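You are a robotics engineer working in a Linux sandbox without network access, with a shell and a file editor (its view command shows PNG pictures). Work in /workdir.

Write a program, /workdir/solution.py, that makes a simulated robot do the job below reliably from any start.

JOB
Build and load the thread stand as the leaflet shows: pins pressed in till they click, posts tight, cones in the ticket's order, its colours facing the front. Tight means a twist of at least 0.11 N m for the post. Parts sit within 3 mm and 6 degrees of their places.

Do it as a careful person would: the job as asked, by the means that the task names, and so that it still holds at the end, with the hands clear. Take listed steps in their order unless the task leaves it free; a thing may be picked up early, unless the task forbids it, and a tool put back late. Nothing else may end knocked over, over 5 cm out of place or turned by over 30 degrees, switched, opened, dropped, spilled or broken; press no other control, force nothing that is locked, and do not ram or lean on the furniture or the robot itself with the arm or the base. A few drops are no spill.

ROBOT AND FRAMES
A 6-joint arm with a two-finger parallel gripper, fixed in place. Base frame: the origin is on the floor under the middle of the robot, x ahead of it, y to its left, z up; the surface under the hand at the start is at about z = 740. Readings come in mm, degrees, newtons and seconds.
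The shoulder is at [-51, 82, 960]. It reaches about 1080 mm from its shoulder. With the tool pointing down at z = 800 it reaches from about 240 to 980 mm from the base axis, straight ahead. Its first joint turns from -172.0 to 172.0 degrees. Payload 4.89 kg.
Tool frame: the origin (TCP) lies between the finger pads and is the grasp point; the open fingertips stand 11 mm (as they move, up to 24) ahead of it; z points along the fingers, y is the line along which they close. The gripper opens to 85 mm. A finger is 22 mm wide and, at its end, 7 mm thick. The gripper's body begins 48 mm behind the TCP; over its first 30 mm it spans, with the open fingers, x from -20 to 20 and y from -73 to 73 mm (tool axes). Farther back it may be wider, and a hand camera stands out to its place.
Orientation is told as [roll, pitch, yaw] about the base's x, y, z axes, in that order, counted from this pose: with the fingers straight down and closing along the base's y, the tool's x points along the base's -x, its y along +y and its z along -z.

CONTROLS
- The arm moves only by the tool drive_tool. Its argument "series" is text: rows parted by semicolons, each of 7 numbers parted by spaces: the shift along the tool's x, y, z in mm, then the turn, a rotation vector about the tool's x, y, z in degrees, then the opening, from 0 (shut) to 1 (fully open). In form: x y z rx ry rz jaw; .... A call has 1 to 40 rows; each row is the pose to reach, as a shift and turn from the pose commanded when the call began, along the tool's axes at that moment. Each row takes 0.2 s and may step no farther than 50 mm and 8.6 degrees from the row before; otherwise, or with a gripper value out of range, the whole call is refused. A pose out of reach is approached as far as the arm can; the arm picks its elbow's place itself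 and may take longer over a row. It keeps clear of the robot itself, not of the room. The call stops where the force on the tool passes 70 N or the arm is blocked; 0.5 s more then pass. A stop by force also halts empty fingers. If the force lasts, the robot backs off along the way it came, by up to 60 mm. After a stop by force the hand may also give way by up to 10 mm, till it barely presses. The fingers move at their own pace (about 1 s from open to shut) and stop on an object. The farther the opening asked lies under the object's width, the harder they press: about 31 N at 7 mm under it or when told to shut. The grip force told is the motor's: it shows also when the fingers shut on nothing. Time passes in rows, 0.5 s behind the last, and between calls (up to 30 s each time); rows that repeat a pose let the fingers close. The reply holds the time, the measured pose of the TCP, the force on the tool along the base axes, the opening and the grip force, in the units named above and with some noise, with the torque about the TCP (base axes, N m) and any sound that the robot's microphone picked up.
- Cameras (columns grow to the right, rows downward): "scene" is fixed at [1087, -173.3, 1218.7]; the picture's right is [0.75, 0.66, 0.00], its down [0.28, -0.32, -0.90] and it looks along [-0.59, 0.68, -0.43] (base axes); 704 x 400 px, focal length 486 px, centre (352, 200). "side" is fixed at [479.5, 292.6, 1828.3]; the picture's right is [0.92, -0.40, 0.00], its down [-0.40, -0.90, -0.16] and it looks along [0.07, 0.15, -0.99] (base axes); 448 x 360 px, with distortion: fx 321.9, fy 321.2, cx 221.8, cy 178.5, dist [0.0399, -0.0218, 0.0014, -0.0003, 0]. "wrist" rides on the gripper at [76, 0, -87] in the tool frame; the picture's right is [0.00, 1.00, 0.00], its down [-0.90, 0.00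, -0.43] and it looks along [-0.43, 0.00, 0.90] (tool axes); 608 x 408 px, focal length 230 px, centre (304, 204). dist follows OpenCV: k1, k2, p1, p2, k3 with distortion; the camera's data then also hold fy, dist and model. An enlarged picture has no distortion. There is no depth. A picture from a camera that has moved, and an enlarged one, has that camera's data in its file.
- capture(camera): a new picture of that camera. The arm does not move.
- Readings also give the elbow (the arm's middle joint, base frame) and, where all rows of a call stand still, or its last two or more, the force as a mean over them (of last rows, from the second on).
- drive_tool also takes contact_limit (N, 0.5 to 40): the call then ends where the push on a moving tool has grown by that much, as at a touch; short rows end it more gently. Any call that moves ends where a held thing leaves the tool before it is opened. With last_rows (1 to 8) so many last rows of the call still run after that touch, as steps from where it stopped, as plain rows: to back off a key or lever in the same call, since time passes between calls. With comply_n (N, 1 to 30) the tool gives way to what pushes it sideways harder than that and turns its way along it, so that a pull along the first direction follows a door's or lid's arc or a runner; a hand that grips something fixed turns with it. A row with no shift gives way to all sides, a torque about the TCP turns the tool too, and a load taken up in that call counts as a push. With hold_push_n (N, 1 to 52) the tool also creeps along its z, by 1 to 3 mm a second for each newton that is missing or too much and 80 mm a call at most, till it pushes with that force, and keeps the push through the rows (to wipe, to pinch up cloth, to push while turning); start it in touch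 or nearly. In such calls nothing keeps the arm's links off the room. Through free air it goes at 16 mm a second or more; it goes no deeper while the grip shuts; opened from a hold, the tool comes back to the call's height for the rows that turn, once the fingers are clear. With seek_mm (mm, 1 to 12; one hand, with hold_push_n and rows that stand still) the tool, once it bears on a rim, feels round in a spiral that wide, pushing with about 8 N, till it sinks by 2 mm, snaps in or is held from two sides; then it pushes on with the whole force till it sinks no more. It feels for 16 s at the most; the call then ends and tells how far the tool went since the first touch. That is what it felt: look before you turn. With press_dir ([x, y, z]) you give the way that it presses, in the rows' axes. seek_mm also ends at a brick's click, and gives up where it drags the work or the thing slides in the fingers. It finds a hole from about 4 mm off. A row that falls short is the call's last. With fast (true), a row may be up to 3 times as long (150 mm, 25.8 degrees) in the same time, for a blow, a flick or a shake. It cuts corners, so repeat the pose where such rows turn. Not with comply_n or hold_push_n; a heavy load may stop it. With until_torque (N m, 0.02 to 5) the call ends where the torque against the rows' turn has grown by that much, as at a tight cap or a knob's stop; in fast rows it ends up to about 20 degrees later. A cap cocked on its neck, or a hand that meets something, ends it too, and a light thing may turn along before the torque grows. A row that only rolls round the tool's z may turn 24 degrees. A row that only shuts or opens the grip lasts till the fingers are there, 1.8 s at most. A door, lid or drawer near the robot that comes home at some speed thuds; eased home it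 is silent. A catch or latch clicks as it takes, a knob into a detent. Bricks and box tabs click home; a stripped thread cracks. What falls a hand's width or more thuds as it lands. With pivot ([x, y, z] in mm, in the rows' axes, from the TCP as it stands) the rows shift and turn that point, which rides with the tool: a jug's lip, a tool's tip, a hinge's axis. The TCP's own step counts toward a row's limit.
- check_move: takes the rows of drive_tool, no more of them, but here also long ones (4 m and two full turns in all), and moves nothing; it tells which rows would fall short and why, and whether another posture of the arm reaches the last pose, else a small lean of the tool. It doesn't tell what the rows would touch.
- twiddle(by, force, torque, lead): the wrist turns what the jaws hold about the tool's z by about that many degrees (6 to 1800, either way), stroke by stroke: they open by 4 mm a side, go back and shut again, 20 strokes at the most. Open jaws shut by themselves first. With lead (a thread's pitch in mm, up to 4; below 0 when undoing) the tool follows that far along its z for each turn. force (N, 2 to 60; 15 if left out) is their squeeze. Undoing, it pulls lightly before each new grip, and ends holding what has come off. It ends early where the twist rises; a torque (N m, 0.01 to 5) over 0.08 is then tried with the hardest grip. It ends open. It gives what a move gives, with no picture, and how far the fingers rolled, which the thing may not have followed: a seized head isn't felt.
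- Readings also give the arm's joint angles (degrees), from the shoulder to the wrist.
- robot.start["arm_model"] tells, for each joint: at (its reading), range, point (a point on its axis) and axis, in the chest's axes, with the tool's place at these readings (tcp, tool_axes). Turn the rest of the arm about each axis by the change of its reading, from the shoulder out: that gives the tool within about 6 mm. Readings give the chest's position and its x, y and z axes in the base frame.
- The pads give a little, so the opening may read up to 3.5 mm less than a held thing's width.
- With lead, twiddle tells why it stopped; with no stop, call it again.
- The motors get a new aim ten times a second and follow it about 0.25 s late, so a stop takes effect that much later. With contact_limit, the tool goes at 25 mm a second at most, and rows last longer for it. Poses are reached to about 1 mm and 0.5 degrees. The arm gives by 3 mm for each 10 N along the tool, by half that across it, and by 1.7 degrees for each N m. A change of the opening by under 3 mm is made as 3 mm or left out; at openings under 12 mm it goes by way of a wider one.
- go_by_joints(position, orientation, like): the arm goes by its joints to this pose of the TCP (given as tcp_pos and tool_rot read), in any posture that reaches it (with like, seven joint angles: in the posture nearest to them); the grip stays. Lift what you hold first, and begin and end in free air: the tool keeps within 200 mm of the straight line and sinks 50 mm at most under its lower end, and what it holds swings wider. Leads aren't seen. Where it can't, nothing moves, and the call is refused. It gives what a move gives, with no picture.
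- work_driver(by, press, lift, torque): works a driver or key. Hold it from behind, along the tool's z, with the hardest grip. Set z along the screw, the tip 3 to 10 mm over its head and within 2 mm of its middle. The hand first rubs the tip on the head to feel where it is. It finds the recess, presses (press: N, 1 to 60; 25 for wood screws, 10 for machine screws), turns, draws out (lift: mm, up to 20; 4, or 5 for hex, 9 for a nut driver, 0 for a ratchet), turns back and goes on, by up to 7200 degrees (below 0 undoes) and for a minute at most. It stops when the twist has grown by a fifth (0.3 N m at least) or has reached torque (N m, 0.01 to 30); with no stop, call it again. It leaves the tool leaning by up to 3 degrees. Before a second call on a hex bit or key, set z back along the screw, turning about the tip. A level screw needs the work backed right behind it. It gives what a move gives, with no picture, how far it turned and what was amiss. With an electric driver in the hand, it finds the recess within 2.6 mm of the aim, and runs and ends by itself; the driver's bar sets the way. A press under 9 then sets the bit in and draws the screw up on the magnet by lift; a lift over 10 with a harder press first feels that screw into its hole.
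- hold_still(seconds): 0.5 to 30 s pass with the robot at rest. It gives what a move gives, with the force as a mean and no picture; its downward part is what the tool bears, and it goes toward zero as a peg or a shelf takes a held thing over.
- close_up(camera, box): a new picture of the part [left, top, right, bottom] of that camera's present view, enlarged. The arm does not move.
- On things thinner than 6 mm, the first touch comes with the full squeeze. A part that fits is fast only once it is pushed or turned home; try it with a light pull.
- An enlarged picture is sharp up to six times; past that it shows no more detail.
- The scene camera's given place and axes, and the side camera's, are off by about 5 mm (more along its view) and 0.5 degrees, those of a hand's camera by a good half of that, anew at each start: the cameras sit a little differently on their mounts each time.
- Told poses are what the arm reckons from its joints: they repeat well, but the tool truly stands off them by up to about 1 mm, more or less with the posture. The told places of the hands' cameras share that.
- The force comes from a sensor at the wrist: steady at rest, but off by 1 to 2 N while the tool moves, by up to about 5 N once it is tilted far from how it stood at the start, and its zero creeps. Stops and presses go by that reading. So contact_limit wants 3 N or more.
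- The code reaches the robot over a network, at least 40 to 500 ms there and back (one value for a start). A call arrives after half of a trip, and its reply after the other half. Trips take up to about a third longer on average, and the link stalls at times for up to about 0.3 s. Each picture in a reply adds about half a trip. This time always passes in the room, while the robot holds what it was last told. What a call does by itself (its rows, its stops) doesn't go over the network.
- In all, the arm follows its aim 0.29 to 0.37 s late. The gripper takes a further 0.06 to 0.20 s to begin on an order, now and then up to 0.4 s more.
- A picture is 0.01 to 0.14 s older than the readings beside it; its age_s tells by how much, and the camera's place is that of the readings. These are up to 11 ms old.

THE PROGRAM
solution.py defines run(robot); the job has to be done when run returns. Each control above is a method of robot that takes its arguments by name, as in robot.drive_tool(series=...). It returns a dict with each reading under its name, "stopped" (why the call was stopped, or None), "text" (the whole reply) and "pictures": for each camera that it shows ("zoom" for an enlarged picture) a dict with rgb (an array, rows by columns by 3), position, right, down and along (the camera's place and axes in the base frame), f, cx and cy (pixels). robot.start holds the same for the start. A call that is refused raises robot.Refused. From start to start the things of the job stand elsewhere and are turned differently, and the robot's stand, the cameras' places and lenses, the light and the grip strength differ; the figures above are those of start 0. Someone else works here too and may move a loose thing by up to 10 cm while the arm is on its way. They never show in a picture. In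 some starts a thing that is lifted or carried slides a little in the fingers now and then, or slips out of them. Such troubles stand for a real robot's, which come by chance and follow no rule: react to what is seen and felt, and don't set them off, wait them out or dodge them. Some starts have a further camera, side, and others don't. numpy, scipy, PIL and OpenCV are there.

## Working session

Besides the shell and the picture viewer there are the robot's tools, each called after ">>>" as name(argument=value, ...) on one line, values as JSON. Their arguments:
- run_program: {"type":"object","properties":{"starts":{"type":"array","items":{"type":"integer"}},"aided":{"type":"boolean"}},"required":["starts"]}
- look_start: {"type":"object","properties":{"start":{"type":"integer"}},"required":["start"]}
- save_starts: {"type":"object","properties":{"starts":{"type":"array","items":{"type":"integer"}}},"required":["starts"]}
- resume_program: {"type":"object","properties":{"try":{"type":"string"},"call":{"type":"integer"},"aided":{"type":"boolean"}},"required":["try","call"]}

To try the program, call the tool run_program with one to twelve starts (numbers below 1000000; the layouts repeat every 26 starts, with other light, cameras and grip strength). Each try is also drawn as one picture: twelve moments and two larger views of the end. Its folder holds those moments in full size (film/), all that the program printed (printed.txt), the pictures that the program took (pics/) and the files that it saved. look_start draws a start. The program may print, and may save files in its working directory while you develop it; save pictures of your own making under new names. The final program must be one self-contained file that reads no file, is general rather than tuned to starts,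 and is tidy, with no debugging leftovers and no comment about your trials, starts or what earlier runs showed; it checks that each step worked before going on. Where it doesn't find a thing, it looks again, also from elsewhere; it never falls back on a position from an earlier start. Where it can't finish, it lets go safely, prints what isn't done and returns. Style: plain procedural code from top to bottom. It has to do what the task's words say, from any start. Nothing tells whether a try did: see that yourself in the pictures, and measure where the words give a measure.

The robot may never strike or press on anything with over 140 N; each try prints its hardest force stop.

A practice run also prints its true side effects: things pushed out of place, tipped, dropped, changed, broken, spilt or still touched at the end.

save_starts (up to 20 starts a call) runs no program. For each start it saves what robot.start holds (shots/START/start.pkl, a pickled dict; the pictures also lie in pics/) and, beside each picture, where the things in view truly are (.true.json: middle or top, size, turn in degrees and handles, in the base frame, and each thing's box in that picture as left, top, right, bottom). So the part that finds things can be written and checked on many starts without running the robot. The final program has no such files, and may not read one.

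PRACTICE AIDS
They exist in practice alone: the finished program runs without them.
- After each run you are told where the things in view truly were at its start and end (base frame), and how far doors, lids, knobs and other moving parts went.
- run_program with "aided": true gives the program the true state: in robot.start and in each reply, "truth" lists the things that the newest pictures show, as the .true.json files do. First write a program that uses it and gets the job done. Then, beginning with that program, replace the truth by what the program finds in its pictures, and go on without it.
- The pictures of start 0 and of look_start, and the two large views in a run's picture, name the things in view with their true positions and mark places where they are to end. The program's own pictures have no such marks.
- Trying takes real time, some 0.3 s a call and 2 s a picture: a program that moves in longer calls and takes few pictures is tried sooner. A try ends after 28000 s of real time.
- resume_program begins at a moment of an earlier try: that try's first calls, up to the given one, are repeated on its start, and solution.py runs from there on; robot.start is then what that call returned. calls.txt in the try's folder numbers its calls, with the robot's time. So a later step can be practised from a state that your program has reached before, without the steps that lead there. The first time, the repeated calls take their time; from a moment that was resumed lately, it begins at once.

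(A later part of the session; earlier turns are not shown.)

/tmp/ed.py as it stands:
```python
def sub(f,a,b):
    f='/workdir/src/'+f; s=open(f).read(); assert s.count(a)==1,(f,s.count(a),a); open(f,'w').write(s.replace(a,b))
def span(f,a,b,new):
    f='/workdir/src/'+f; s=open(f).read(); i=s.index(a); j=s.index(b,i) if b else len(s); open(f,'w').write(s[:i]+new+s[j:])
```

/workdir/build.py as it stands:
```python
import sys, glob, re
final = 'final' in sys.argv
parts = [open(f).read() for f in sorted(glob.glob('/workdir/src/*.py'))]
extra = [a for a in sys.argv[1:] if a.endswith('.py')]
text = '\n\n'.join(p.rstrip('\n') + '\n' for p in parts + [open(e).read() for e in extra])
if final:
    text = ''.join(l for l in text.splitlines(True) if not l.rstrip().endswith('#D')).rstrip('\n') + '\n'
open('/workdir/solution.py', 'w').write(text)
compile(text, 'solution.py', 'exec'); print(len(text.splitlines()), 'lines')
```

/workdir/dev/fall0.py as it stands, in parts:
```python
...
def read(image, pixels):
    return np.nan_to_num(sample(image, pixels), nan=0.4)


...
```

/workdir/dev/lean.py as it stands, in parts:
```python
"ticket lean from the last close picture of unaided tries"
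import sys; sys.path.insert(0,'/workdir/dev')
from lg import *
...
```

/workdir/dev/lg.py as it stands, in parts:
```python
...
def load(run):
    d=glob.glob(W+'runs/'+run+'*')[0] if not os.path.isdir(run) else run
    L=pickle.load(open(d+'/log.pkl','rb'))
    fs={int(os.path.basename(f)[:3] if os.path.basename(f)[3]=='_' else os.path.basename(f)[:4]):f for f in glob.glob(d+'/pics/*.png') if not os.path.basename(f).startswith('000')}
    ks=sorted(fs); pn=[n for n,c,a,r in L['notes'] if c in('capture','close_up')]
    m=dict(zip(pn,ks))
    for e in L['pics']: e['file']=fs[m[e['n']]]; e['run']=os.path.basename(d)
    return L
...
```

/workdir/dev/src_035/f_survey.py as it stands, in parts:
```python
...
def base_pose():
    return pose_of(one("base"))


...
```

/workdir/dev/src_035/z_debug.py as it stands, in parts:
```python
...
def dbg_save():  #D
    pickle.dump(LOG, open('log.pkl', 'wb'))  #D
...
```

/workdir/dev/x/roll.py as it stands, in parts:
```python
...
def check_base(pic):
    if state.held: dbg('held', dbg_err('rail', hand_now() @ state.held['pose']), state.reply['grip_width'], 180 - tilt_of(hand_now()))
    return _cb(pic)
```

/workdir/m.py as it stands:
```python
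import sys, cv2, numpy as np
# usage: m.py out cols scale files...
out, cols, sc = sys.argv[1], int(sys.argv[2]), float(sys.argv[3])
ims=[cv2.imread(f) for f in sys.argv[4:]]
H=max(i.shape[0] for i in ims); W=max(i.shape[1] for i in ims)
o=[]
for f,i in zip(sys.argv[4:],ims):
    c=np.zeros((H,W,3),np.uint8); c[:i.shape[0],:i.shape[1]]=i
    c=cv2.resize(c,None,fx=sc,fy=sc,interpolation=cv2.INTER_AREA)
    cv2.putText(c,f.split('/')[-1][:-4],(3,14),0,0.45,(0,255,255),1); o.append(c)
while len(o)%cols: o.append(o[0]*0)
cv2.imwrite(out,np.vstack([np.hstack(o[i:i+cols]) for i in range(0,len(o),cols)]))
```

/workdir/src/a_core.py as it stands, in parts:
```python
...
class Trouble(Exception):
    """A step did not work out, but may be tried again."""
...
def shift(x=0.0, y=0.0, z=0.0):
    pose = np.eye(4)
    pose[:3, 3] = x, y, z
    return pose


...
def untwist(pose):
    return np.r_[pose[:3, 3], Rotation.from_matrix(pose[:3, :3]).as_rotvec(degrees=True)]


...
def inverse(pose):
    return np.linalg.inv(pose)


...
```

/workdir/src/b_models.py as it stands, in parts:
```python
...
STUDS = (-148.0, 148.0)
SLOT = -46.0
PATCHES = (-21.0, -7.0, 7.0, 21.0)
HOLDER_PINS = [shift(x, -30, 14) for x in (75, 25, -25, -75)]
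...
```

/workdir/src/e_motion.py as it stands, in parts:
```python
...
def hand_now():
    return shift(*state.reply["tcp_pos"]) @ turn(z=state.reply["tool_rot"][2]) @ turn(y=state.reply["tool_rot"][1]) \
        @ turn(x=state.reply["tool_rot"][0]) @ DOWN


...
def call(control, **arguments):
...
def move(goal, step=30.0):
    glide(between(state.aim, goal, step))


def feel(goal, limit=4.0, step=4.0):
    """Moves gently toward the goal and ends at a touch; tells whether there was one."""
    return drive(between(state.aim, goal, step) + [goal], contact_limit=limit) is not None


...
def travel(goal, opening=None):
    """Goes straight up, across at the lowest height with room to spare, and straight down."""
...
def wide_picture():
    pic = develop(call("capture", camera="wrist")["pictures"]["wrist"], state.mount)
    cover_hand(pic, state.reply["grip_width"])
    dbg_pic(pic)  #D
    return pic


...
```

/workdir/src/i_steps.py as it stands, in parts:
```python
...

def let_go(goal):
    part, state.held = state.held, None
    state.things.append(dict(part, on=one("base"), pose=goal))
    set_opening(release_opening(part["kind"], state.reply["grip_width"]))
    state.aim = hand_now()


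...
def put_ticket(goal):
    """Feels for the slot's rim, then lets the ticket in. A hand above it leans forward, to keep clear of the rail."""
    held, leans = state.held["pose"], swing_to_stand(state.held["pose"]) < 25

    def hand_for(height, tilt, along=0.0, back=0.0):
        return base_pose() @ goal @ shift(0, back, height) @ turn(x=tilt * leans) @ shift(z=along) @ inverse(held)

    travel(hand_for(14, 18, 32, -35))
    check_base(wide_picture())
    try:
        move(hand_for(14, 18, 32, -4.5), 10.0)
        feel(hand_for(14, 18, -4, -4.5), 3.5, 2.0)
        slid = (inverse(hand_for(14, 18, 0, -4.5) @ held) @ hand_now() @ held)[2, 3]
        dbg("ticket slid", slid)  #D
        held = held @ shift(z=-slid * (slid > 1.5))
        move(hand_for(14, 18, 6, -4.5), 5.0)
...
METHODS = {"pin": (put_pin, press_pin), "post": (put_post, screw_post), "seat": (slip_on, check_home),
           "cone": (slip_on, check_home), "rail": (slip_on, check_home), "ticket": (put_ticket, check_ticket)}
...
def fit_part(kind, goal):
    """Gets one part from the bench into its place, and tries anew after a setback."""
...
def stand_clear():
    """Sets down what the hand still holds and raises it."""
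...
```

>>> resume_program(try="048_start111", call=355, aided=true)

```text
start 111: the program ran to its end; ended at 983 s after 2 calls; force stops 0; side effects: wk stand ticket is still touched; picture: runs/050_start111/film.png
truly, at the start (base frame, mm): cone seat middle [200.0, 440.0, 751.0], turned 50.0 degrees; embroidery cone middle [825.0, -58.0, 783.0], turned -50.0 degrees; cone seat middle [518.0, 198.0, 751.0], turned -143.0 degrees; embroidery cone middle [851.0, 177.0, 783.0], turned 22.0 degrees; cone seat middle [375.0, 303.0, 751.0], turned 13.0 degrees; embroidery cone middle [669.0, 37.0, 783.0], turned 51.0 degrees; cone seat middle [450.0, 250.0, 751.0], turned 27.0 degrees; embroidery cone middle [769.0, 40.0, 783.0], turned -21.0 degrees; guide rail middle [695.0, 327.0, 746.0], turned -47.0 degrees; colour ticket middle [574.0, 95.0, 772.0], turned -51.0 degrees; spool pin middle [388.0, 598.0, 788.0], turned -72.0 degrees; spool pin middle [404.0, 550.0, 788.0], turned -72.0 degrees; spool pin middle [419.0, 502.0, 788.0], turned -72.0 degrees; spool pin middle [434.0, 455.0, 788.0], turned -72.0 degrees; post middle [450.0, 602.0, 826.0], turned -72.0 degrees; post middle [487.0, 487.0, 826.0], turned -72.0 degrees
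truly, at the end (base frame, mm): cone seat middle [607.0, 298.0, 771.0], turned 33.0 degrees; embroidery cone middle [563.0, 342.0, 808.0], turned -113.0 degrees; cone seat middle [695.0, 209.0, 771.0], turned 171.0 degrees; embroidery cone middle [608.0, 297.0, 808.0], turned 68.0 degrees; cone seat middle [563.0, 341.0, 771.0], turned 43.0 degrees; embroidery cone middle [651.0, 254.0, 808.0], turned 6.0 degrees; cone seat middle [651.0, 253.0, 771.0], turned 28.0 degrees; embroidery cone middle [696.0, 209.0, 808.0], turned 41.0 degrees; guide rail middle [629.0, 275.0, 916.0], turned 135.0 degrees; colour ticket middle [589.0, 236.0, 795.0], turned -45.0 degrees; spool pin middle [563.0, 341.0, 783.0], turned -90.0 degrees; spool pin middle [607.0, 297.0, 783.0], turned -120.0 degrees; spool pin middle [651.0, 253.0, 783.0], turned -150.0 degrees; spool pin middle [695.0, 209.0, 783.0], turned -105.0 degrees; post middle [524.0, 380.0, 843.0], turned -70.0 degrees; post middle [733.0, 171.0, 843.0], turned -71.0 degrees
clock: 982.8
tcp_pos: [582.5, 228.4, 824.2]
tool_rot: [-18.0, 0.0, 134.8]
force: [-0.2, -0.4, -0.8]
torque: [0.1, -0.09, 0.01]
grip_width: 2.1
grasp_force: 30.4
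joint angles: [5.0, 22.5, 0.0, 122.8, 159.4, 78.6, -128.4]
elbow: [221.9, 20.9, 1353.0]
joints allow a turn about the tool's z of: [300.0, -40.0]
chest position: [0.2, -0.1, 959.8]
chest axes: [[1.0, 0.0, 0.0], [0.0, 1.0, 0.0], [0.0, 0.0, 1.0]]
stopped in row 17: the force on the tool changed by as much as was asked; the commanded pose now lies on the row's line, as far along as the tool got
[{'name': 'colour ticket', 'centre': [588.0, 236.0, 795.0], 'size': [60.0, 2.0, 48.0], 'yaw': -45.0, 'tilt': 18, 'foot_top_z': [772.0, 819.0]}]
```

>>> resume_program(try="048_start111", call=358, aided=true)

```text
start 111: the program ran to its end; ended at 988 s after 2 calls; force stops 0; side effects: wk stand ticket is still touched; picture: runs/051_start111/film.png
truly, at the start (base frame, mm): cone seat middle [200.0, 440.0, 751.0], turned 50.0 degrees; embroidery cone middle [825.0, -58.0, 783.0], turned -50.0 degrees; cone seat middle [518.0, 198.0, 751.0], turned -143.0 degrees; embroidery cone middle [851.0, 177.0, 783.0], turned 22.0 degrees; cone seat middle [375.0, 303.0, 751.0], turned 13.0 degrees; embroidery cone middle [669.0, 37.0, 783.0], turned 51.0 degrees; cone seat middle [450.0, 250.0, 751.0], turned 27.0 degrees; embroidery cone middle [769.0, 40.0, 783.0], turned -21.0 degrees; guide rail middle [695.0, 327.0, 746.0], turned -47.0 degrees; colour ticket middle [574.0, 95.0, 772.0], turned -51.0 degrees; spool pin middle [388.0, 598.0, 788.0], turned -72.0 degrees; spool pin middle [404.0, 550.0, 788.0], turned -72.0 degrees; spool pin middle [419.0, 502.0, 788.0], turned -72.0 degrees; spool pin middle [434.0, 455.0, 788.0], turned -72.0 degrees; post middle [450.0, 602.0, 826.0], turned -72.0 degrees; post middle [487.0, 487.0, 826.0],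 turned -72.0 degrees
truly, at the end (base frame, mm): cone seat middle [607.0, 298.0, 771.0], turned 33.0 degrees; embroidery cone middle [563.0, 342.0, 808.0], turned -113.0 degrees; cone seat middle [695.0, 209.0, 771.0], turned 171.0 degrees; embroidery cone middle [608.0, 297.0, 808.0], turned 68.0 degrees; cone seat middle [563.0, 341.0, 771.0], turned 43.0 degrees; embroidery cone middle [651.0, 254.0, 808.0], turned 6.0 degrees; cone seat middle [651.0, 253.0, 771.0], turned 28.0 degrees; embroidery cone middle [696.0, 209.0, 808.0], turned 41.0 degrees; guide rail middle [629.0, 275.0, 916.0], turned 135.0 degrees; colour ticket middle [593.0, 240.0, 795.0], turned -45.0 degrees; post middle [524.0, 380.0, 843.0], turned -70.0 degrees; post middle [733.0, 171.0, 843.0], turned -71.0 degrees; thread stand base middle [622.0, 269.0, 756.0], turned -45.0 degrees; ticket block middle [575.0, 95.0, 750.0], turned -51.0 degrees; leaflet middle [881.0, 403.0, 873.0], turned -53.0 degrees; parts block middle [440.0, 535.0, 753.0], turned -72.0 degrees
clock: 988.0
tcp_pos: [588.8, 234.3, 820.0]
tool_rot: [-15.1, 0.0, 134.9]
force: [-0.6, -0.7, -0.3]
torque: [0.06, -0.01, 0.02]
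grip_width: 2.1
grasp_force: 30.4
joint angles: [6.5, 23.9, 0.0, 119.7, 155.6, 80.6, -127.4]
elbow: [229.9, 25.9, 1349.0]
joints allow a turn about the tool's z of: [300.0, -40.0]
chest position: [0.2, -0.1, 959.8]
chest axes: [[1.0, 0.0, 0.0], [0.0, 1.0, 0.0], [0.0, 0.0, 1.0]]
[{'name': 'colour ticket', 'centre': [593.0, 240.0, 795.0], 'size': [60.0, 2.0, 48.0], 'yaw': -45.0, 'tilt': 15, 'foot_top_z': [771.0, 818.0]}, {'name': 'thread stand base', 'centre': [622.0, 269.0, 756.0], 'size': [340.0, 98.0, 32.0], 'yaw': -45.0, 'tilt': 0, 'foot_top_z': [740.0, 772.0]}, {'name': 'ticket block', 'centre': [575.0, 95.0, 750.0], 'size': [80.0, 40.0, 20.0], 'yaw': -51.0, 'tilt': 0, 'foot_top_z': [740.0, 760.0]}]
```

```bash
cd /workdir && cat > solution.py <<'EOF'
def run(robot):
    s = robot.start
    r = robot.capture(camera="wrist")
    print([l for l in s["text"].splitlines() if l[:4] in ("tcp_", "tool", "forc", "torq", "stop")])
    print([t for t in r["truth"] if "colour ticket" in t["name"]])
    robot.close_up(camera="wrist", box=[234, 170, 374, 264])
EOF
grep -h "\] ticket [0-9s-]" runs/049_*/dbg.txt runs/044_*/dbg.txt | cut -c1-120 | head -40
```

```text
[396] ticket slid -1.77
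[399] ticket 13 False [-0.41, 0.11, 12.49, 15.0, 0.11, -0.01] [0.3, 0.1, -0.5]
[400] ticket 9 False [-0.03, 0.49, 9.18, 12.0, -0.09, 0.02] [0.3, -0.2, 0.0]
[401] ticket 6 False [0.08, -0.04, 5.67, 7.9, 0.1, -0.0] [0.3, 0.1, 0.4]
[402] ticket -2 True [-0.11, -0.06, 0.23, 4.1, -0.0, -0.1] [0.9, -0.3, 0.8]
[443] ticket slid -1.76
[446] ticket 13 False [0.3, 0.04, 13.26, 15.2, -0.25, 0.01] [-0.5, -0.8, -0.4]
[447] ticket 9 True [-0.05, 0.29, 9.22, 12.1, 0.23, -0.05] [-0.9, -0.7, 0.0]
[357] ticket slid -1.88
[360] ticket 13 False [-0.32, 0.4, 13.17, 15.3, 0.06, 0.01] [-0.1, -1.0, 0.5]
[361] ticket 9 False [0.0, -0.13, 9.19, 12.0, -0.15, 0.03] [0.3, 0.9, 0.1]
[362] ticket 6 False [-0.05, 0.29, 6.01, 8.2, -0.08, -0.17] [-0.4, 2.7, 0.7]
[363] ticket -2 True [-0.14, 0.31, 0.74, 4.3, 0.01, -0.07] [0.0, 1.5, -0.3]
[380] ticket slid -1.87
[383] ticket 13 False [-0.04, -0.06, 13.06, 14.8, 0.18, 0.37] [1.2, -0.3, 0.7]
[384] ticket 9 False [-0.24, -0.32, 9.19, 12.0, 0.13, 0.07] [1.6, 0.2, 0.8]
[385] ticket 6 False [0.16, 0.21, 6.1, 8.1, -0.08, -0.01] [2.5, 0.5, 1.6]
[386] ticket -2 True [0.17, 0.5, -0.17, 4.2, -0.09, -0.01] [1.5, 0.3, 0.3]
[389] ticket slid -2.25
[392] ticket 13 False [0.14, 0.3, 12.85, 15.1, -0.21, 0.1] [0.2, 0.2, 1.2]
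[393] ticket 9 False [-0.09, 0.2, 9.22, 12.1, -0.01, 0.06] [0.6, 0.4, 1.3]
[394] ticket 6 False [0.01, 0.87, 6.73, 8.3, -0.11, 0.06] [3.3, 0.8, 2.6]
[395] ticket -2 True [0.26, 1.13, -0.28, 4.0, 0.01, 0.34] [0.4, 0.9, 1.2]
[352] ticket slid -2.73
[355] ticket 13 False [-0.32, -0.03, 12.76, 15.2, -0.01, 0.3] [1.1, -0.4, -0.3]
[356] ticket 9 False [0.77, -0.17, 8.78, 11.9, -0.07, -0.1] [0.4, -0.6, 0.0]
[357] ticket 6 False [-0.16, -0.43, 6.49, 8.0, 0.02, -0.11] [1.2, -0.6, 0.2]
[358] ticket -2 False [-0.35, 0.33, -0.9, 3.7, -0.09, -0.11] [0.7, -0.7, 3.1]
[391] ticket slid -2.32
[394] ticket 13 False [0.27, -0.07, 13.37, 15.3, 0.02, 0.1] [0.0, 0.1, 0.6]
[395] ticket 9 False [0.22, -0.45, 9.19, 12.0, -0.08, 0.12] [-0.7, 0.7, 1.1]
[396] ticket 6 False [-0.36, -0.19, 6.09, 8.0, 0.11, 0.02] [0.0, 0.1, 0.4]
[397] ticket -2 False [-0.44, 0.02, -0.11, 3.5, -0.11, -0.25] [-1.0, 0.0, 4.1]
[351] ticket slid -1.82
[354] ticket 13 False [-0.6, -0.01, 12.73, 15.1, 0.19, 0.05] [0.4, -0.3, -0.8]
[355] ticket 9 False [-0.33, 0.07, 9.33, 12.2, -0.12, -0.03] [0.6, -0.6, 1.7]
[356] ticket 6 False [-0.01, -0.16, 5.89, 8.0, -0.0, 0.05] [0.2, -0.6, -0.4]
[357] ticket -2 True [0.25, 0.23, 0.02, 3.9, 0.0, 0.23] [-0.3, -0.4, -0.8]
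```

>>> resume_program(try="048_start111", call=359, aided=true)

```text
start 111: the program ran to its end; ended at 990 s after 2 calls; force stops 0; side effects: wk stand ticket is still touched; picture: runs/052_start111/film.png
truly, at the start (base frame, mm): cone seat middle [200.0, 440.0, 751.0], turned 50.0 degrees; embroidery cone middle [825.0, -58.0, 783.0], turned -50.0 degrees; cone seat middle [518.0, 198.0, 751.0], turned -143.0 degrees; embroidery cone middle [851.0, 177.0, 783.0], turned 22.0 degrees; cone seat middle [375.0, 303.0, 751.0], turned 13.0 degrees; embroidery cone middle [669.0, 37.0, 783.0], turned 51.0 degrees; cone seat middle [450.0, 250.0, 751.0], turned 27.0 degrees; embroidery cone middle [769.0, 40.0, 783.0], turned -21.0 degrees; guide rail middle [695.0, 327.0, 746.0], turned -47.0 degrees; colour ticket middle [574.0, 95.0, 772.0], turned -51.0 degrees; spool pin middle [388.0, 598.0, 788.0], turned -72.0 degrees; spool pin middle [404.0, 550.0, 788.0], turned -72.0 degrees; spool pin middle [419.0, 502.0, 788.0], turned -72.0 degrees; spool pin middle [434.0, 455.0, 788.0], turned -72.0 degrees; post middle [450.0, 602.0, 826.0], turned -72.0 degrees; post middle [487.0, 487.0, 826.0], turned -72.0 degrees
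truly, at the end (base frame, mm): cone seat middle [607.0, 298.0, 771.0], turned 33.0 degrees; embroidery cone middle [563.0, 342.0, 808.0], turned -113.0 degrees; cone seat middle [695.0, 209.0, 771.0], turned 171.0 degrees; embroidery cone middle [608.0, 297.0, 808.0], turned 68.0 degrees; cone seat middle [563.0, 341.0, 771.0], turned 43.0 degrees; embroidery cone middle [651.0, 254.0, 808.0], turned 6.0 degrees; cone seat middle [651.0, 253.0, 771.0], turned 28.0 degrees; embroidery cone middle [696.0, 209.0, 808.0], turned 41.0 degrees; guide rail middle [629.0, 275.0, 916.0], turned 135.0 degrees; colour ticket middle [593.0, 240.0, 794.0], turned -45.0 degrees; post middle [524.0, 380.0, 843.0], turned -70.0 degrees; post middle [733.0, 171.0, 843.0], turned -71.0 degrees; thread stand base middle [622.0, 269.0, 756.0], turned -45.0 degrees; ticket block middle [575.0, 95.0, 750.0], turned -51.0 degrees; leaflet middle [881.0, 403.0, 873.0], turned -53.0 degrees; parts block middle [440.0, 535.0, 753.0], turned -72.0 degrees
['tcp_pos: [589.4, 234.6, 819.5]', 'tool_rot: [-13.7, 0.0, 134.9]', 'force: [-0.1, -0.4, -0.5]', 'torque: [0.05, -0.01, 0.01]', "stopped in row 3: the force on the tool changed by as much as was asked; the commanded pose now lies on the row's line, as far along as the tool got"]
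[{'name': 'colour ticket', 'centre': [593.0, 240.0, 794.0], 'size': [60.0, 2.0, 48.0], 'yaw': -45.0, 'tilt': 14, 'foot_top_z': [770.0, 817.0]}]
```

```bash
cd /workdir; ls runs/052_start111/pics | tail -5; python3 m.py /tmp/a.png 2 1 $(ls runs/052_start111/pics/*zoom.png | tail -1) $(ls runs/052_start111/pics/*wrist.png | tail -1); grep -h "\] ticket [0-9-]* True" runs/03[568]_*/dbg.txt runs/04[1-9]_*/dbg.txt | awk '{print $3}' | sort | uniq -c;  grep -h "\] ticket slid" runs/03[568]_*/dbg.txt runs/04[1-9]_*/dbg.txt | awk '{print $4}' | sort -n | tr '\n' ' '
```

```text
409_wrist.json
409_wrist.png
410_zoom.json
410_zoom.png
     16 -2
      2 6
      3 9
-3.76 -2.73 -2.32 -2.25 -2.16 -2.1 -1.98 -1.94 -1.92 -1.88 -1.87 -1.84 -1.83 -1.82 -1.81 -1.79 -1.78 -1.77 -1.76 -1.68 -1.59 -1.51 -1.47 
```

View /tmp/a.png

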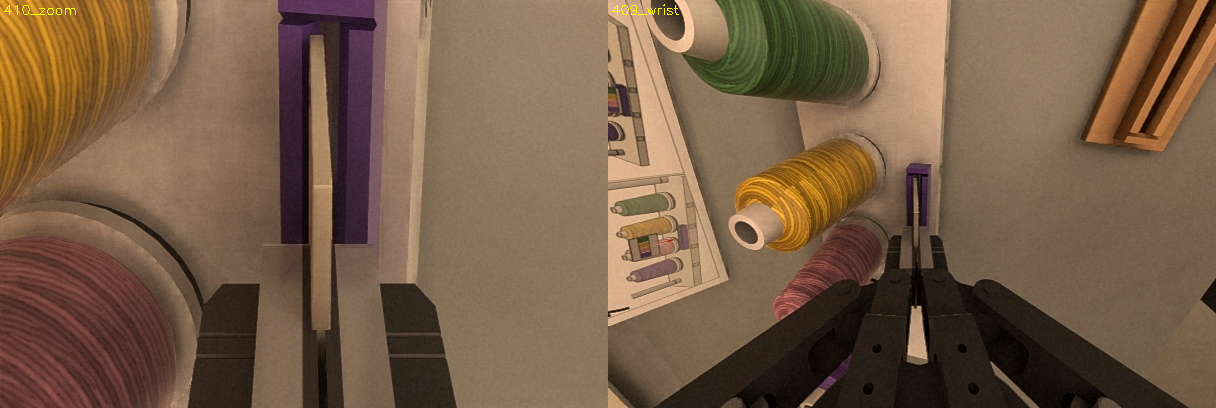

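```bash
cd /workdir && cat > /tmp/e.py <<'EOF'
import sys; sys.path.insert(0,'/workdir/dev')
from ed import *
span('i_steps.py','    travel(hand_for(14, 18, 32, -35))','        let_go(goal)\n        move(hand_for(0, 7))','''    def enters(back):
        move(hand_for(18, 17, 0, back), 5.0)
        for height, tilt in ((13, 15), (9, 12), (6, 8), (-2, 3.5)):
            touched = feel(hand_for(height, tilt, 0, back), 4.0, 1.5)
            dbg("ticket", height, touched, back, untwist(inverse(base_pose() @ goal) @ hand_now() @ held), state.reply["force"])  #D
            if touched:
                break
        return (inverse(base_pose() @ goal) @ hand_now() @ held)[2, 3] < SLOT_DEPTH - 1.5

    travel(hand_for(SLOT_DEPTH, 18, 34, -35))
    check_base(wide_picture())
    try:
        move(hand_for(SLOT_DEPTH, 18, 34, -4), 10.0)
        feel(hand_for(SLOT_DEPTH, 18, -2, -4), 3.5, 2.0)
        slid = (inverse(hand_for(SLOT_DEPTH, 18, 0, -4) @ held) @ hand_now() @ held)[2, 3]
        dbg("ticket slid", slid)  #D
        held = held @ shift(z=-slid * (slid > 1))
        move(hand_for(SLOT_DEPTH, 18, 8, -4), 5.0)
        if not any(enters(back) for back in (0, -1.5, 1.5, -3, 3, -5, 5)):
            raise Trouble("the ticket missed its slot")
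''')
sub('b_models.py','SLOT = -46.0\n','SLOT, SLOT_DEPTH = -46.0, 12.2\n')
EOF
python3 /tmp/e.py; cat > dev/x/tkoff.py <<'EOF'
def run(robot):
    name, n, dy, dz = open('/workdir/dev/resume.txt').read().split()
    kind, goal, saved = pickle.loads(pickle.load(open(f'/workdir/runs/{name}/log.pkl', 'rb'))['states'][int(n)])
    vars(state).update(saved); state.robot, state.reply = robot, robot.start; LOG['n'] = int(n)
    if 'wrist' not in robot.start.get('pictures', {}): robot.start['pictures'] = call('capture', camera='wrist')['pictures']
    def put(goal):
        state.held['pose'] = state.held['pose'] @ shift(0, float(dy), float(dz))
        return put_ticket(goal)
    METHODS['ticket'] = (put, check_ticket)
    try:
        fit_part(kind, goal); fit_part('rail', shift(z=149)); print('Done.')
    except (Trouble, Failure) as t:
        print('Not done', t)
    finally:
        dbg_save()
    stand_clear()
EOF
python3 - <<'EOF'
import pickle
L=pickle.load(open('/workdir/runs/049_start115/log.pkl','rb'))
print([(n,pickle.loads(s)[0]) for n,s in L['states'].items()][-4:])
EOF
python3 build.py dev/x/tkoff.py; sed -n '/^def put_ticket/,/^def front_picture/p' src/i_steps.py
```

```text
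[(300, 'cone'), (320, 'rail'), (342, 'ticket'), (383, 'rail')]
2073 lines
def put_ticket(goal):
    """Feels for the slot's rim, then lets the ticket in. A hand above it leans forward, to keep clear of the rail."""
    held, leans = state.held["pose"], swing_to_stand(state.held["pose"]) < 25

    def hand_for(height, tilt, along=0.0, back=0.0):
        return base_pose() @ goal @ shift(0, back, height) @ turn(x=tilt * leans) @ shift(z=along) @ inverse(held)

    def enters(back):
        move(hand_for(18, 17, 0, back), 5.0)
        for height, tilt in ((13, 15), (9, 12), (6, 8), (-2, 3.5)):
            touched = feel(hand_for(height, tilt, 0, back), 4.0, 1.5)
            dbg("ticket", height, touched, back, untwist(inverse(base_pose() @ goal) @ hand_now() @ held), state.reply["force"])  #D
            if touched:
                break
        return (inverse(base_pose() @ goal) @ hand_now() @ held)[2, 3] < SLOT_DEPTH - 1.5

    travel(hand_for(SLOT_DEPTH, 18, 34, -35))
    check_base(wide_picture())
    try:
        move(hand_for(SLOT_DEPTH, 18, 34, -4), 10.0)
        feel(hand_for(SLOT_DEPTH, 18, -2, -4), 3.5, 2.0)
        slid = (inverse(hand_for(SLOT_DEPTH, 18, 0, -4) @ held) @ hand_now() @ held)[2, 3]
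        dbg("ticket slid", slid)  #D
        held = held @ shift(z=-slid * (slid > 1))
        move(hand_for(SLOT_DEPTH, 18, 8, -4), 5.0)
        if not any(enters(back) for back in (0, -1.5, 1.5, -3, 3, -5, 5)):
            raise Trouble("the ticket missed its slot")
        let_go(goal)
        move(hand_for(0, 7))
        set_opening(max(28, state.opening))
        glide([hand_for(*step) for step in ((1, 10), (2, 12), (7, 15), (15, 18), (22, 20))])
    finally:
        move(hand_for(30, 20), 10.0)
        move(hand_for(30, 20, 0, -70), 10.0)
    return False


def front_picture(pose):
```

```bash
cd /workdir && sed -i 's/(0, -1.5, 1.5, -3, 3, -5, 5)/(0, -1.5, 1.5, -3, 3)/' src/i_steps.py && python3 build.py dev/x/tkoff.py && echo "049_start115 342 -3.2 4" > dev/resume.txt
```

```text
2073 lines
```

>>> resume_program(try="049_start115", call=342, aided=true)

```text
start 115: the program ran to its end; ended at 1287 s after 96 calls; force stops 0; side effects: none; picture: runs/053_start115/film.png
truly, at the start (base frame, mm): cone seat middle [276.0, 591.0, 751.0], turned -17.0 degrees; embroidery cone middle [707.0, 111.0, 783.0], turned -151.0 degrees; cone seat middle [159.0, 762.0, 751.0], turned -122.0 degrees; embroidery cone middle [859.0, 374.0, 783.0], turned -52.0 degrees; cone seat middle [360.0, 484.0, 751.0], turned 167.0 degrees; embroidery cone middle [690.0, 237.0, 783.0], turned -31.0 degrees; cone seat middle [200.0, 661.0, 751.0], turned 5.0 degrees; embroidery cone middle [939.0, 310.0, 783.0], turned 38.0 degrees; guide rail middle [663.0, 497.0, 746.0], turned -48.0 degrees; colour ticket middle [600.0, 287.0, 772.0], turned -35.0 degrees; spool pin middle [334.0, 779.0, 788.0], turned -32.0 degrees; spool pin middle [376.0,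 752.0, 788.0], turned -32.0 degrees; spool pin middle [418.0, 725.0, 788.0], turned -32.0 degrees; spool pin middle [461.0, 698.0, 788.0], turned -32.0 degrees; post middle [379.0, 821.0, 826.0], turned -32.0 degrees; post middle [480.0, 757.0, 826.0], turned -32.0 degrees
truly, at the end (base frame, mm): cone seat middle [572.0, 474.0, 771.0], turned -17.0 degrees; embroidery cone middle [529.0, 518.0, 808.0], turned 149.0 degrees; cone seat middle [660.0, 386.0, 771.0], turned -92.0 degrees; embroidery cone middle [573.0, 475.0, 808.0], turned -7.0 degrees; cone seat middle [529.0, 518.0, 771.0], turned -177.0 degrees; embroidery cone middle [616.0, 429.0, 808.0], turned -1.0 degrees; cone seat middle [616.0, 430.0, 771.0], turned 35.0 degrees; embroidery cone middle [660.0, 387.0, 808.0], turned -8.0 degrees; guide rail middle [594.0, 453.0, 916.0], turned 135.0 degrees; colour ticket middle [562.0, 420.0, 784.0], turned -45.0 degrees; spool pin middle [529.0, 518.0, 783.0], turned -75.0 degrees; spool pin middle [572.0, 474.0, 783.0], turned 45.0 degrees; spool pin middle [616.0, 430.0, 783.0], turned 30.0 degrees; spool pin middle [660.0, 386.0, 783.0], turned 0.0 degrees; post middle [490.0, 557.0, 843.0], turned -26.0 degrees; post middle [699.0, 347.0, 843.0], turned -28.0 degrees
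Trying again: the ticket missed its slot
Done.
```

```bash
cd /workdir && grep -h "\] ticket\|print\|TROUBLE\|pat " runs/053_*/dbg.txt | cut -c1-130; echo "049_start115 342 3.2 0" > dev/resume.txt
```

```text
[358] ticket slid -1.93
[361] ticket 13 True 0 [0.41, -0.26, 15.21, 15.4, -0.03, -0.29] [0.0, -0.6, 0.5]
[363] ticket 13 True -1.5 [-0.26, -1.33, 14.59, 15.3, 0.09, -0.1] [-0.2, -0.4, -0.2]
[365] ticket 13 True 1.5 [0.33, 1.33, 15.47, 15.8, -0.12, -0.17] [0.5, -0.2, 0.7]
[367] ticket 13 False -3 [-0.12, -2.87, 13.13, 15.5, 0.09, -0.1] [0.1, 0.2, 0.7]
[368] ticket 9 True -3 [-0.05, -2.98, 12.82, 13.4, -0.0, -0.09] [-0.1, -0.4, 0.7]
[370] ticket 13 True 3 [0.47, 1.96, 15.36, 15.7, 0.04, 0.21] [0.1, 0.2, 0.1]
[372] TROUBLE the ticket missed its slot
[409] ticket slid 2.06
[412] ticket 13 False 0 [0.54, 0.17, 14.35, 0.2, -0.03, 0.14] [2.1, -0.4, 2.6]
[413] ticket 9 True 0 [0.57, 0.01, 14.3, 0.4, -0.09, 0.16] [1.7, -0.7, 0.4]
[415] ticket 13 True -1.5 [-0.72, -1.42, 14.6, -0.29, 0.32, -0.17] [1.9, -1.5, 0.3]
[417] ticket 13 False 1.5 [0.12, 1.93, 14.27, 0.3, -0.09, -0.24] [2.0, -0.8, 2.3]
[418] ticket 9 True 1.5 [0.1, 1.8, 14.35, 0.2, 0.03, -0.17] [2.3, -0.9, 0.2]
[420] ticket 13 False -3 [0.5, -3.31, 12.84, -0.5, -0.14, 0.28] [1.9, -0.5, -0.1]
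[421] ticket 9 False -3 [-0.3, -3.41, 8.96, -0.1, -0.08, 0.26] [2.5, -1.7, -0.5]
[422] ticket 6 False -3 [-0.52, -3.63, 6.26, -0.1, -0.08, 0.26] [2.2, -1.5, -0.7]
[423] ticket -2 True -3 [0.15, -3.56, 2.56, -0.1, -0.08, 0.16] [1.7, -1.2, 0.0]
[432] print [0.63, 0.5, 0.03, 0.03, 0.0, -0.07] 0.8 e[0.5, -0.1, 0.0]t0/0
[435] pat rail 1.19
```

>>> resume_program(try="049_start115", call=342, aided=true)

```text
start 115: the program ran to its end; ended at 1179 s after 52 calls; force stops 0; side effects: none; picture: runs/054_start115/film.png
truly, at the start (base frame, mm): cone seat middle [276.0, 591.0, 751.0], turned -17.0 degrees; embroidery cone middle [707.0, 111.0, 783.0], turned -151.0 degrees; cone seat middle [159.0, 762.0, 751.0], turned -122.0 degrees; embroidery cone middle [859.0, 374.0, 783.0], turned -52.0 degrees; cone seat middle [360.0, 484.0, 751.0], turned 167.0 degrees; embroidery cone middle [690.0, 237.0, 783.0], turned -31.0 degrees; cone seat middle [200.0, 661.0, 751.0], turned 5.0 degrees; embroidery cone middle [939.0, 310.0, 783.0], turned 38.0 degrees; guide rail middle [663.0, 497.0, 746.0], turned -48.0 degrees; colour ticket middle [600.0, 287.0, 772.0], turned -35.0 degrees; spool pin middle [334.0, 779.0, 788.0], turned -32.0 degrees; spool pin middle [376.0, 752.0, 788.0], turned -32.0 degrees; spool pin middle [418.0, 725.0, 788.0], turned -32.0 degrees; spool pin middle [461.0, 698.0, 788.0], turned -32.0 degrees; post middle [379.0, 821.0, 826.0], turned -32.0 degrees; post middle [480.0, 757.0, 826.0], turned -32.0 degrees
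truly, at the end (base frame, mm): cone seat middle [572.0, 474.0, 771.0], turned -17.0 degrees; embroidery cone middle [529.0, 518.0, 808.0], turned 149.0 degrees; cone seat middle [660.0, 386.0, 771.0], turned -92.0 degrees; embroidery cone middle [573.0, 475.0, 808.0], turned -7.0 degrees; cone seat middle [529.0, 518.0, 771.0], turned -177.0 degrees; embroidery cone middle [616.0, 429.0, 808.0], turned -1.0 degrees; embroidery cone middle [660.0, 387.0, 808.0], turned -8.0 degrees; guide rail middle [594.0, 453.0, 916.0], turned 135.0 degrees; colour ticket middle [563.0, 421.0, 784.0], turned -45.0 degrees; post middle [490.0, 557.0, 843.0], turned -26.0 degrees; post middle [699.0, 347.0, 843.0], turned -28.0 degrees; thread stand base middle [588.0, 446.0, 756.0], turned -45.0 degrees; ticket block middle [600.0, 287.0, 750.0], turned -35.0 degrees; leaflet middle [794.0, 652.0, 873.0], turned -45.0 degrees
Done.
```

```bash
cd /workdir && grep -h "\] ticket\|print\|TROUBLE\|pat " runs/054_*/dbg.txt | cut -c1-130
```

```text
[358] ticket slid -1.39
[361] ticket 13 False 0 [-0.18, 0.82, 13.54, 15.0, 0.0, 0.07] [-0.1, -0.3, 0.2]
[362] ticket 9 True 0 [-0.19, 0.31, 13.21, 13.8, -0.09, 0.18] [0.0, 0.0, 0.4]
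[364] ticket 13 False -1.5 [0.39, -1.79, 13.26, 15.1, 0.06, -0.24] [-0.4, 0.1, 1.2]
[365] ticket 9 True -1.5 [-0.1, -2.89, 13.16, 13.6, 0.15, -0.35] [0.1, -0.3, 0.4]
[367] ticket 13 False 1.5 [0.4, 1.09, 13.11, 14.9, 0.03, 0.27] [1.1, -0.2, 1.0]
[368] ticket 9 True 1.5 [0.17, 2.25, 10.46, 12.4, 0.0, 0.07] [0.4, 0.4, 0.6]
[377] print [0.24, 0.89, 0.1, 6.28, 0.0, -0.1] 0.74 e[0.6, 0.6, -0.0]t6/6
[388] print [0.35, 0.22, -0.0, -4.13, -0.01, -0.2] 0.83 e[0.3, 0.1, -0.1]t4/4
[391] pat rail 1.19
```

```bash
cd /workdir && wc -l src/*.py && cat build.py
```

```text
  229 src/a_core.py
  168 src/b_models.py
  174 src/c_detect.py
  136 src/d_world.py
  189 src/e_motion.py
  107 src/f_survey.py
  326 src/g_lost.py
  316 src/h_handle.py
  362 src/i_steps.py
   30 src/z_debug.py
 2037 total
import sys, glob, re
final = 'final' in sys.argv
parts = [open(f).read() for f in sorted(glob.glob('/workdir/src/*.py'))]
extra = [a for a in sys.argv[1:] if a.endswith('.py')]
text = '\n\n'.join(p.rstrip('\n') + '\n' for p in parts + [open(e).read() for e in extra])
if final:
    text = ''.join(l for l in text.splitlines(True) if not l.rstrip().endswith('#D')).rstrip('\n') + '\n'
open('/workdir/solution.py', 'w').write(text)
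compile(text, 'solution.py', 'exec'); print(len(text.splitlines()), 'lines')
```

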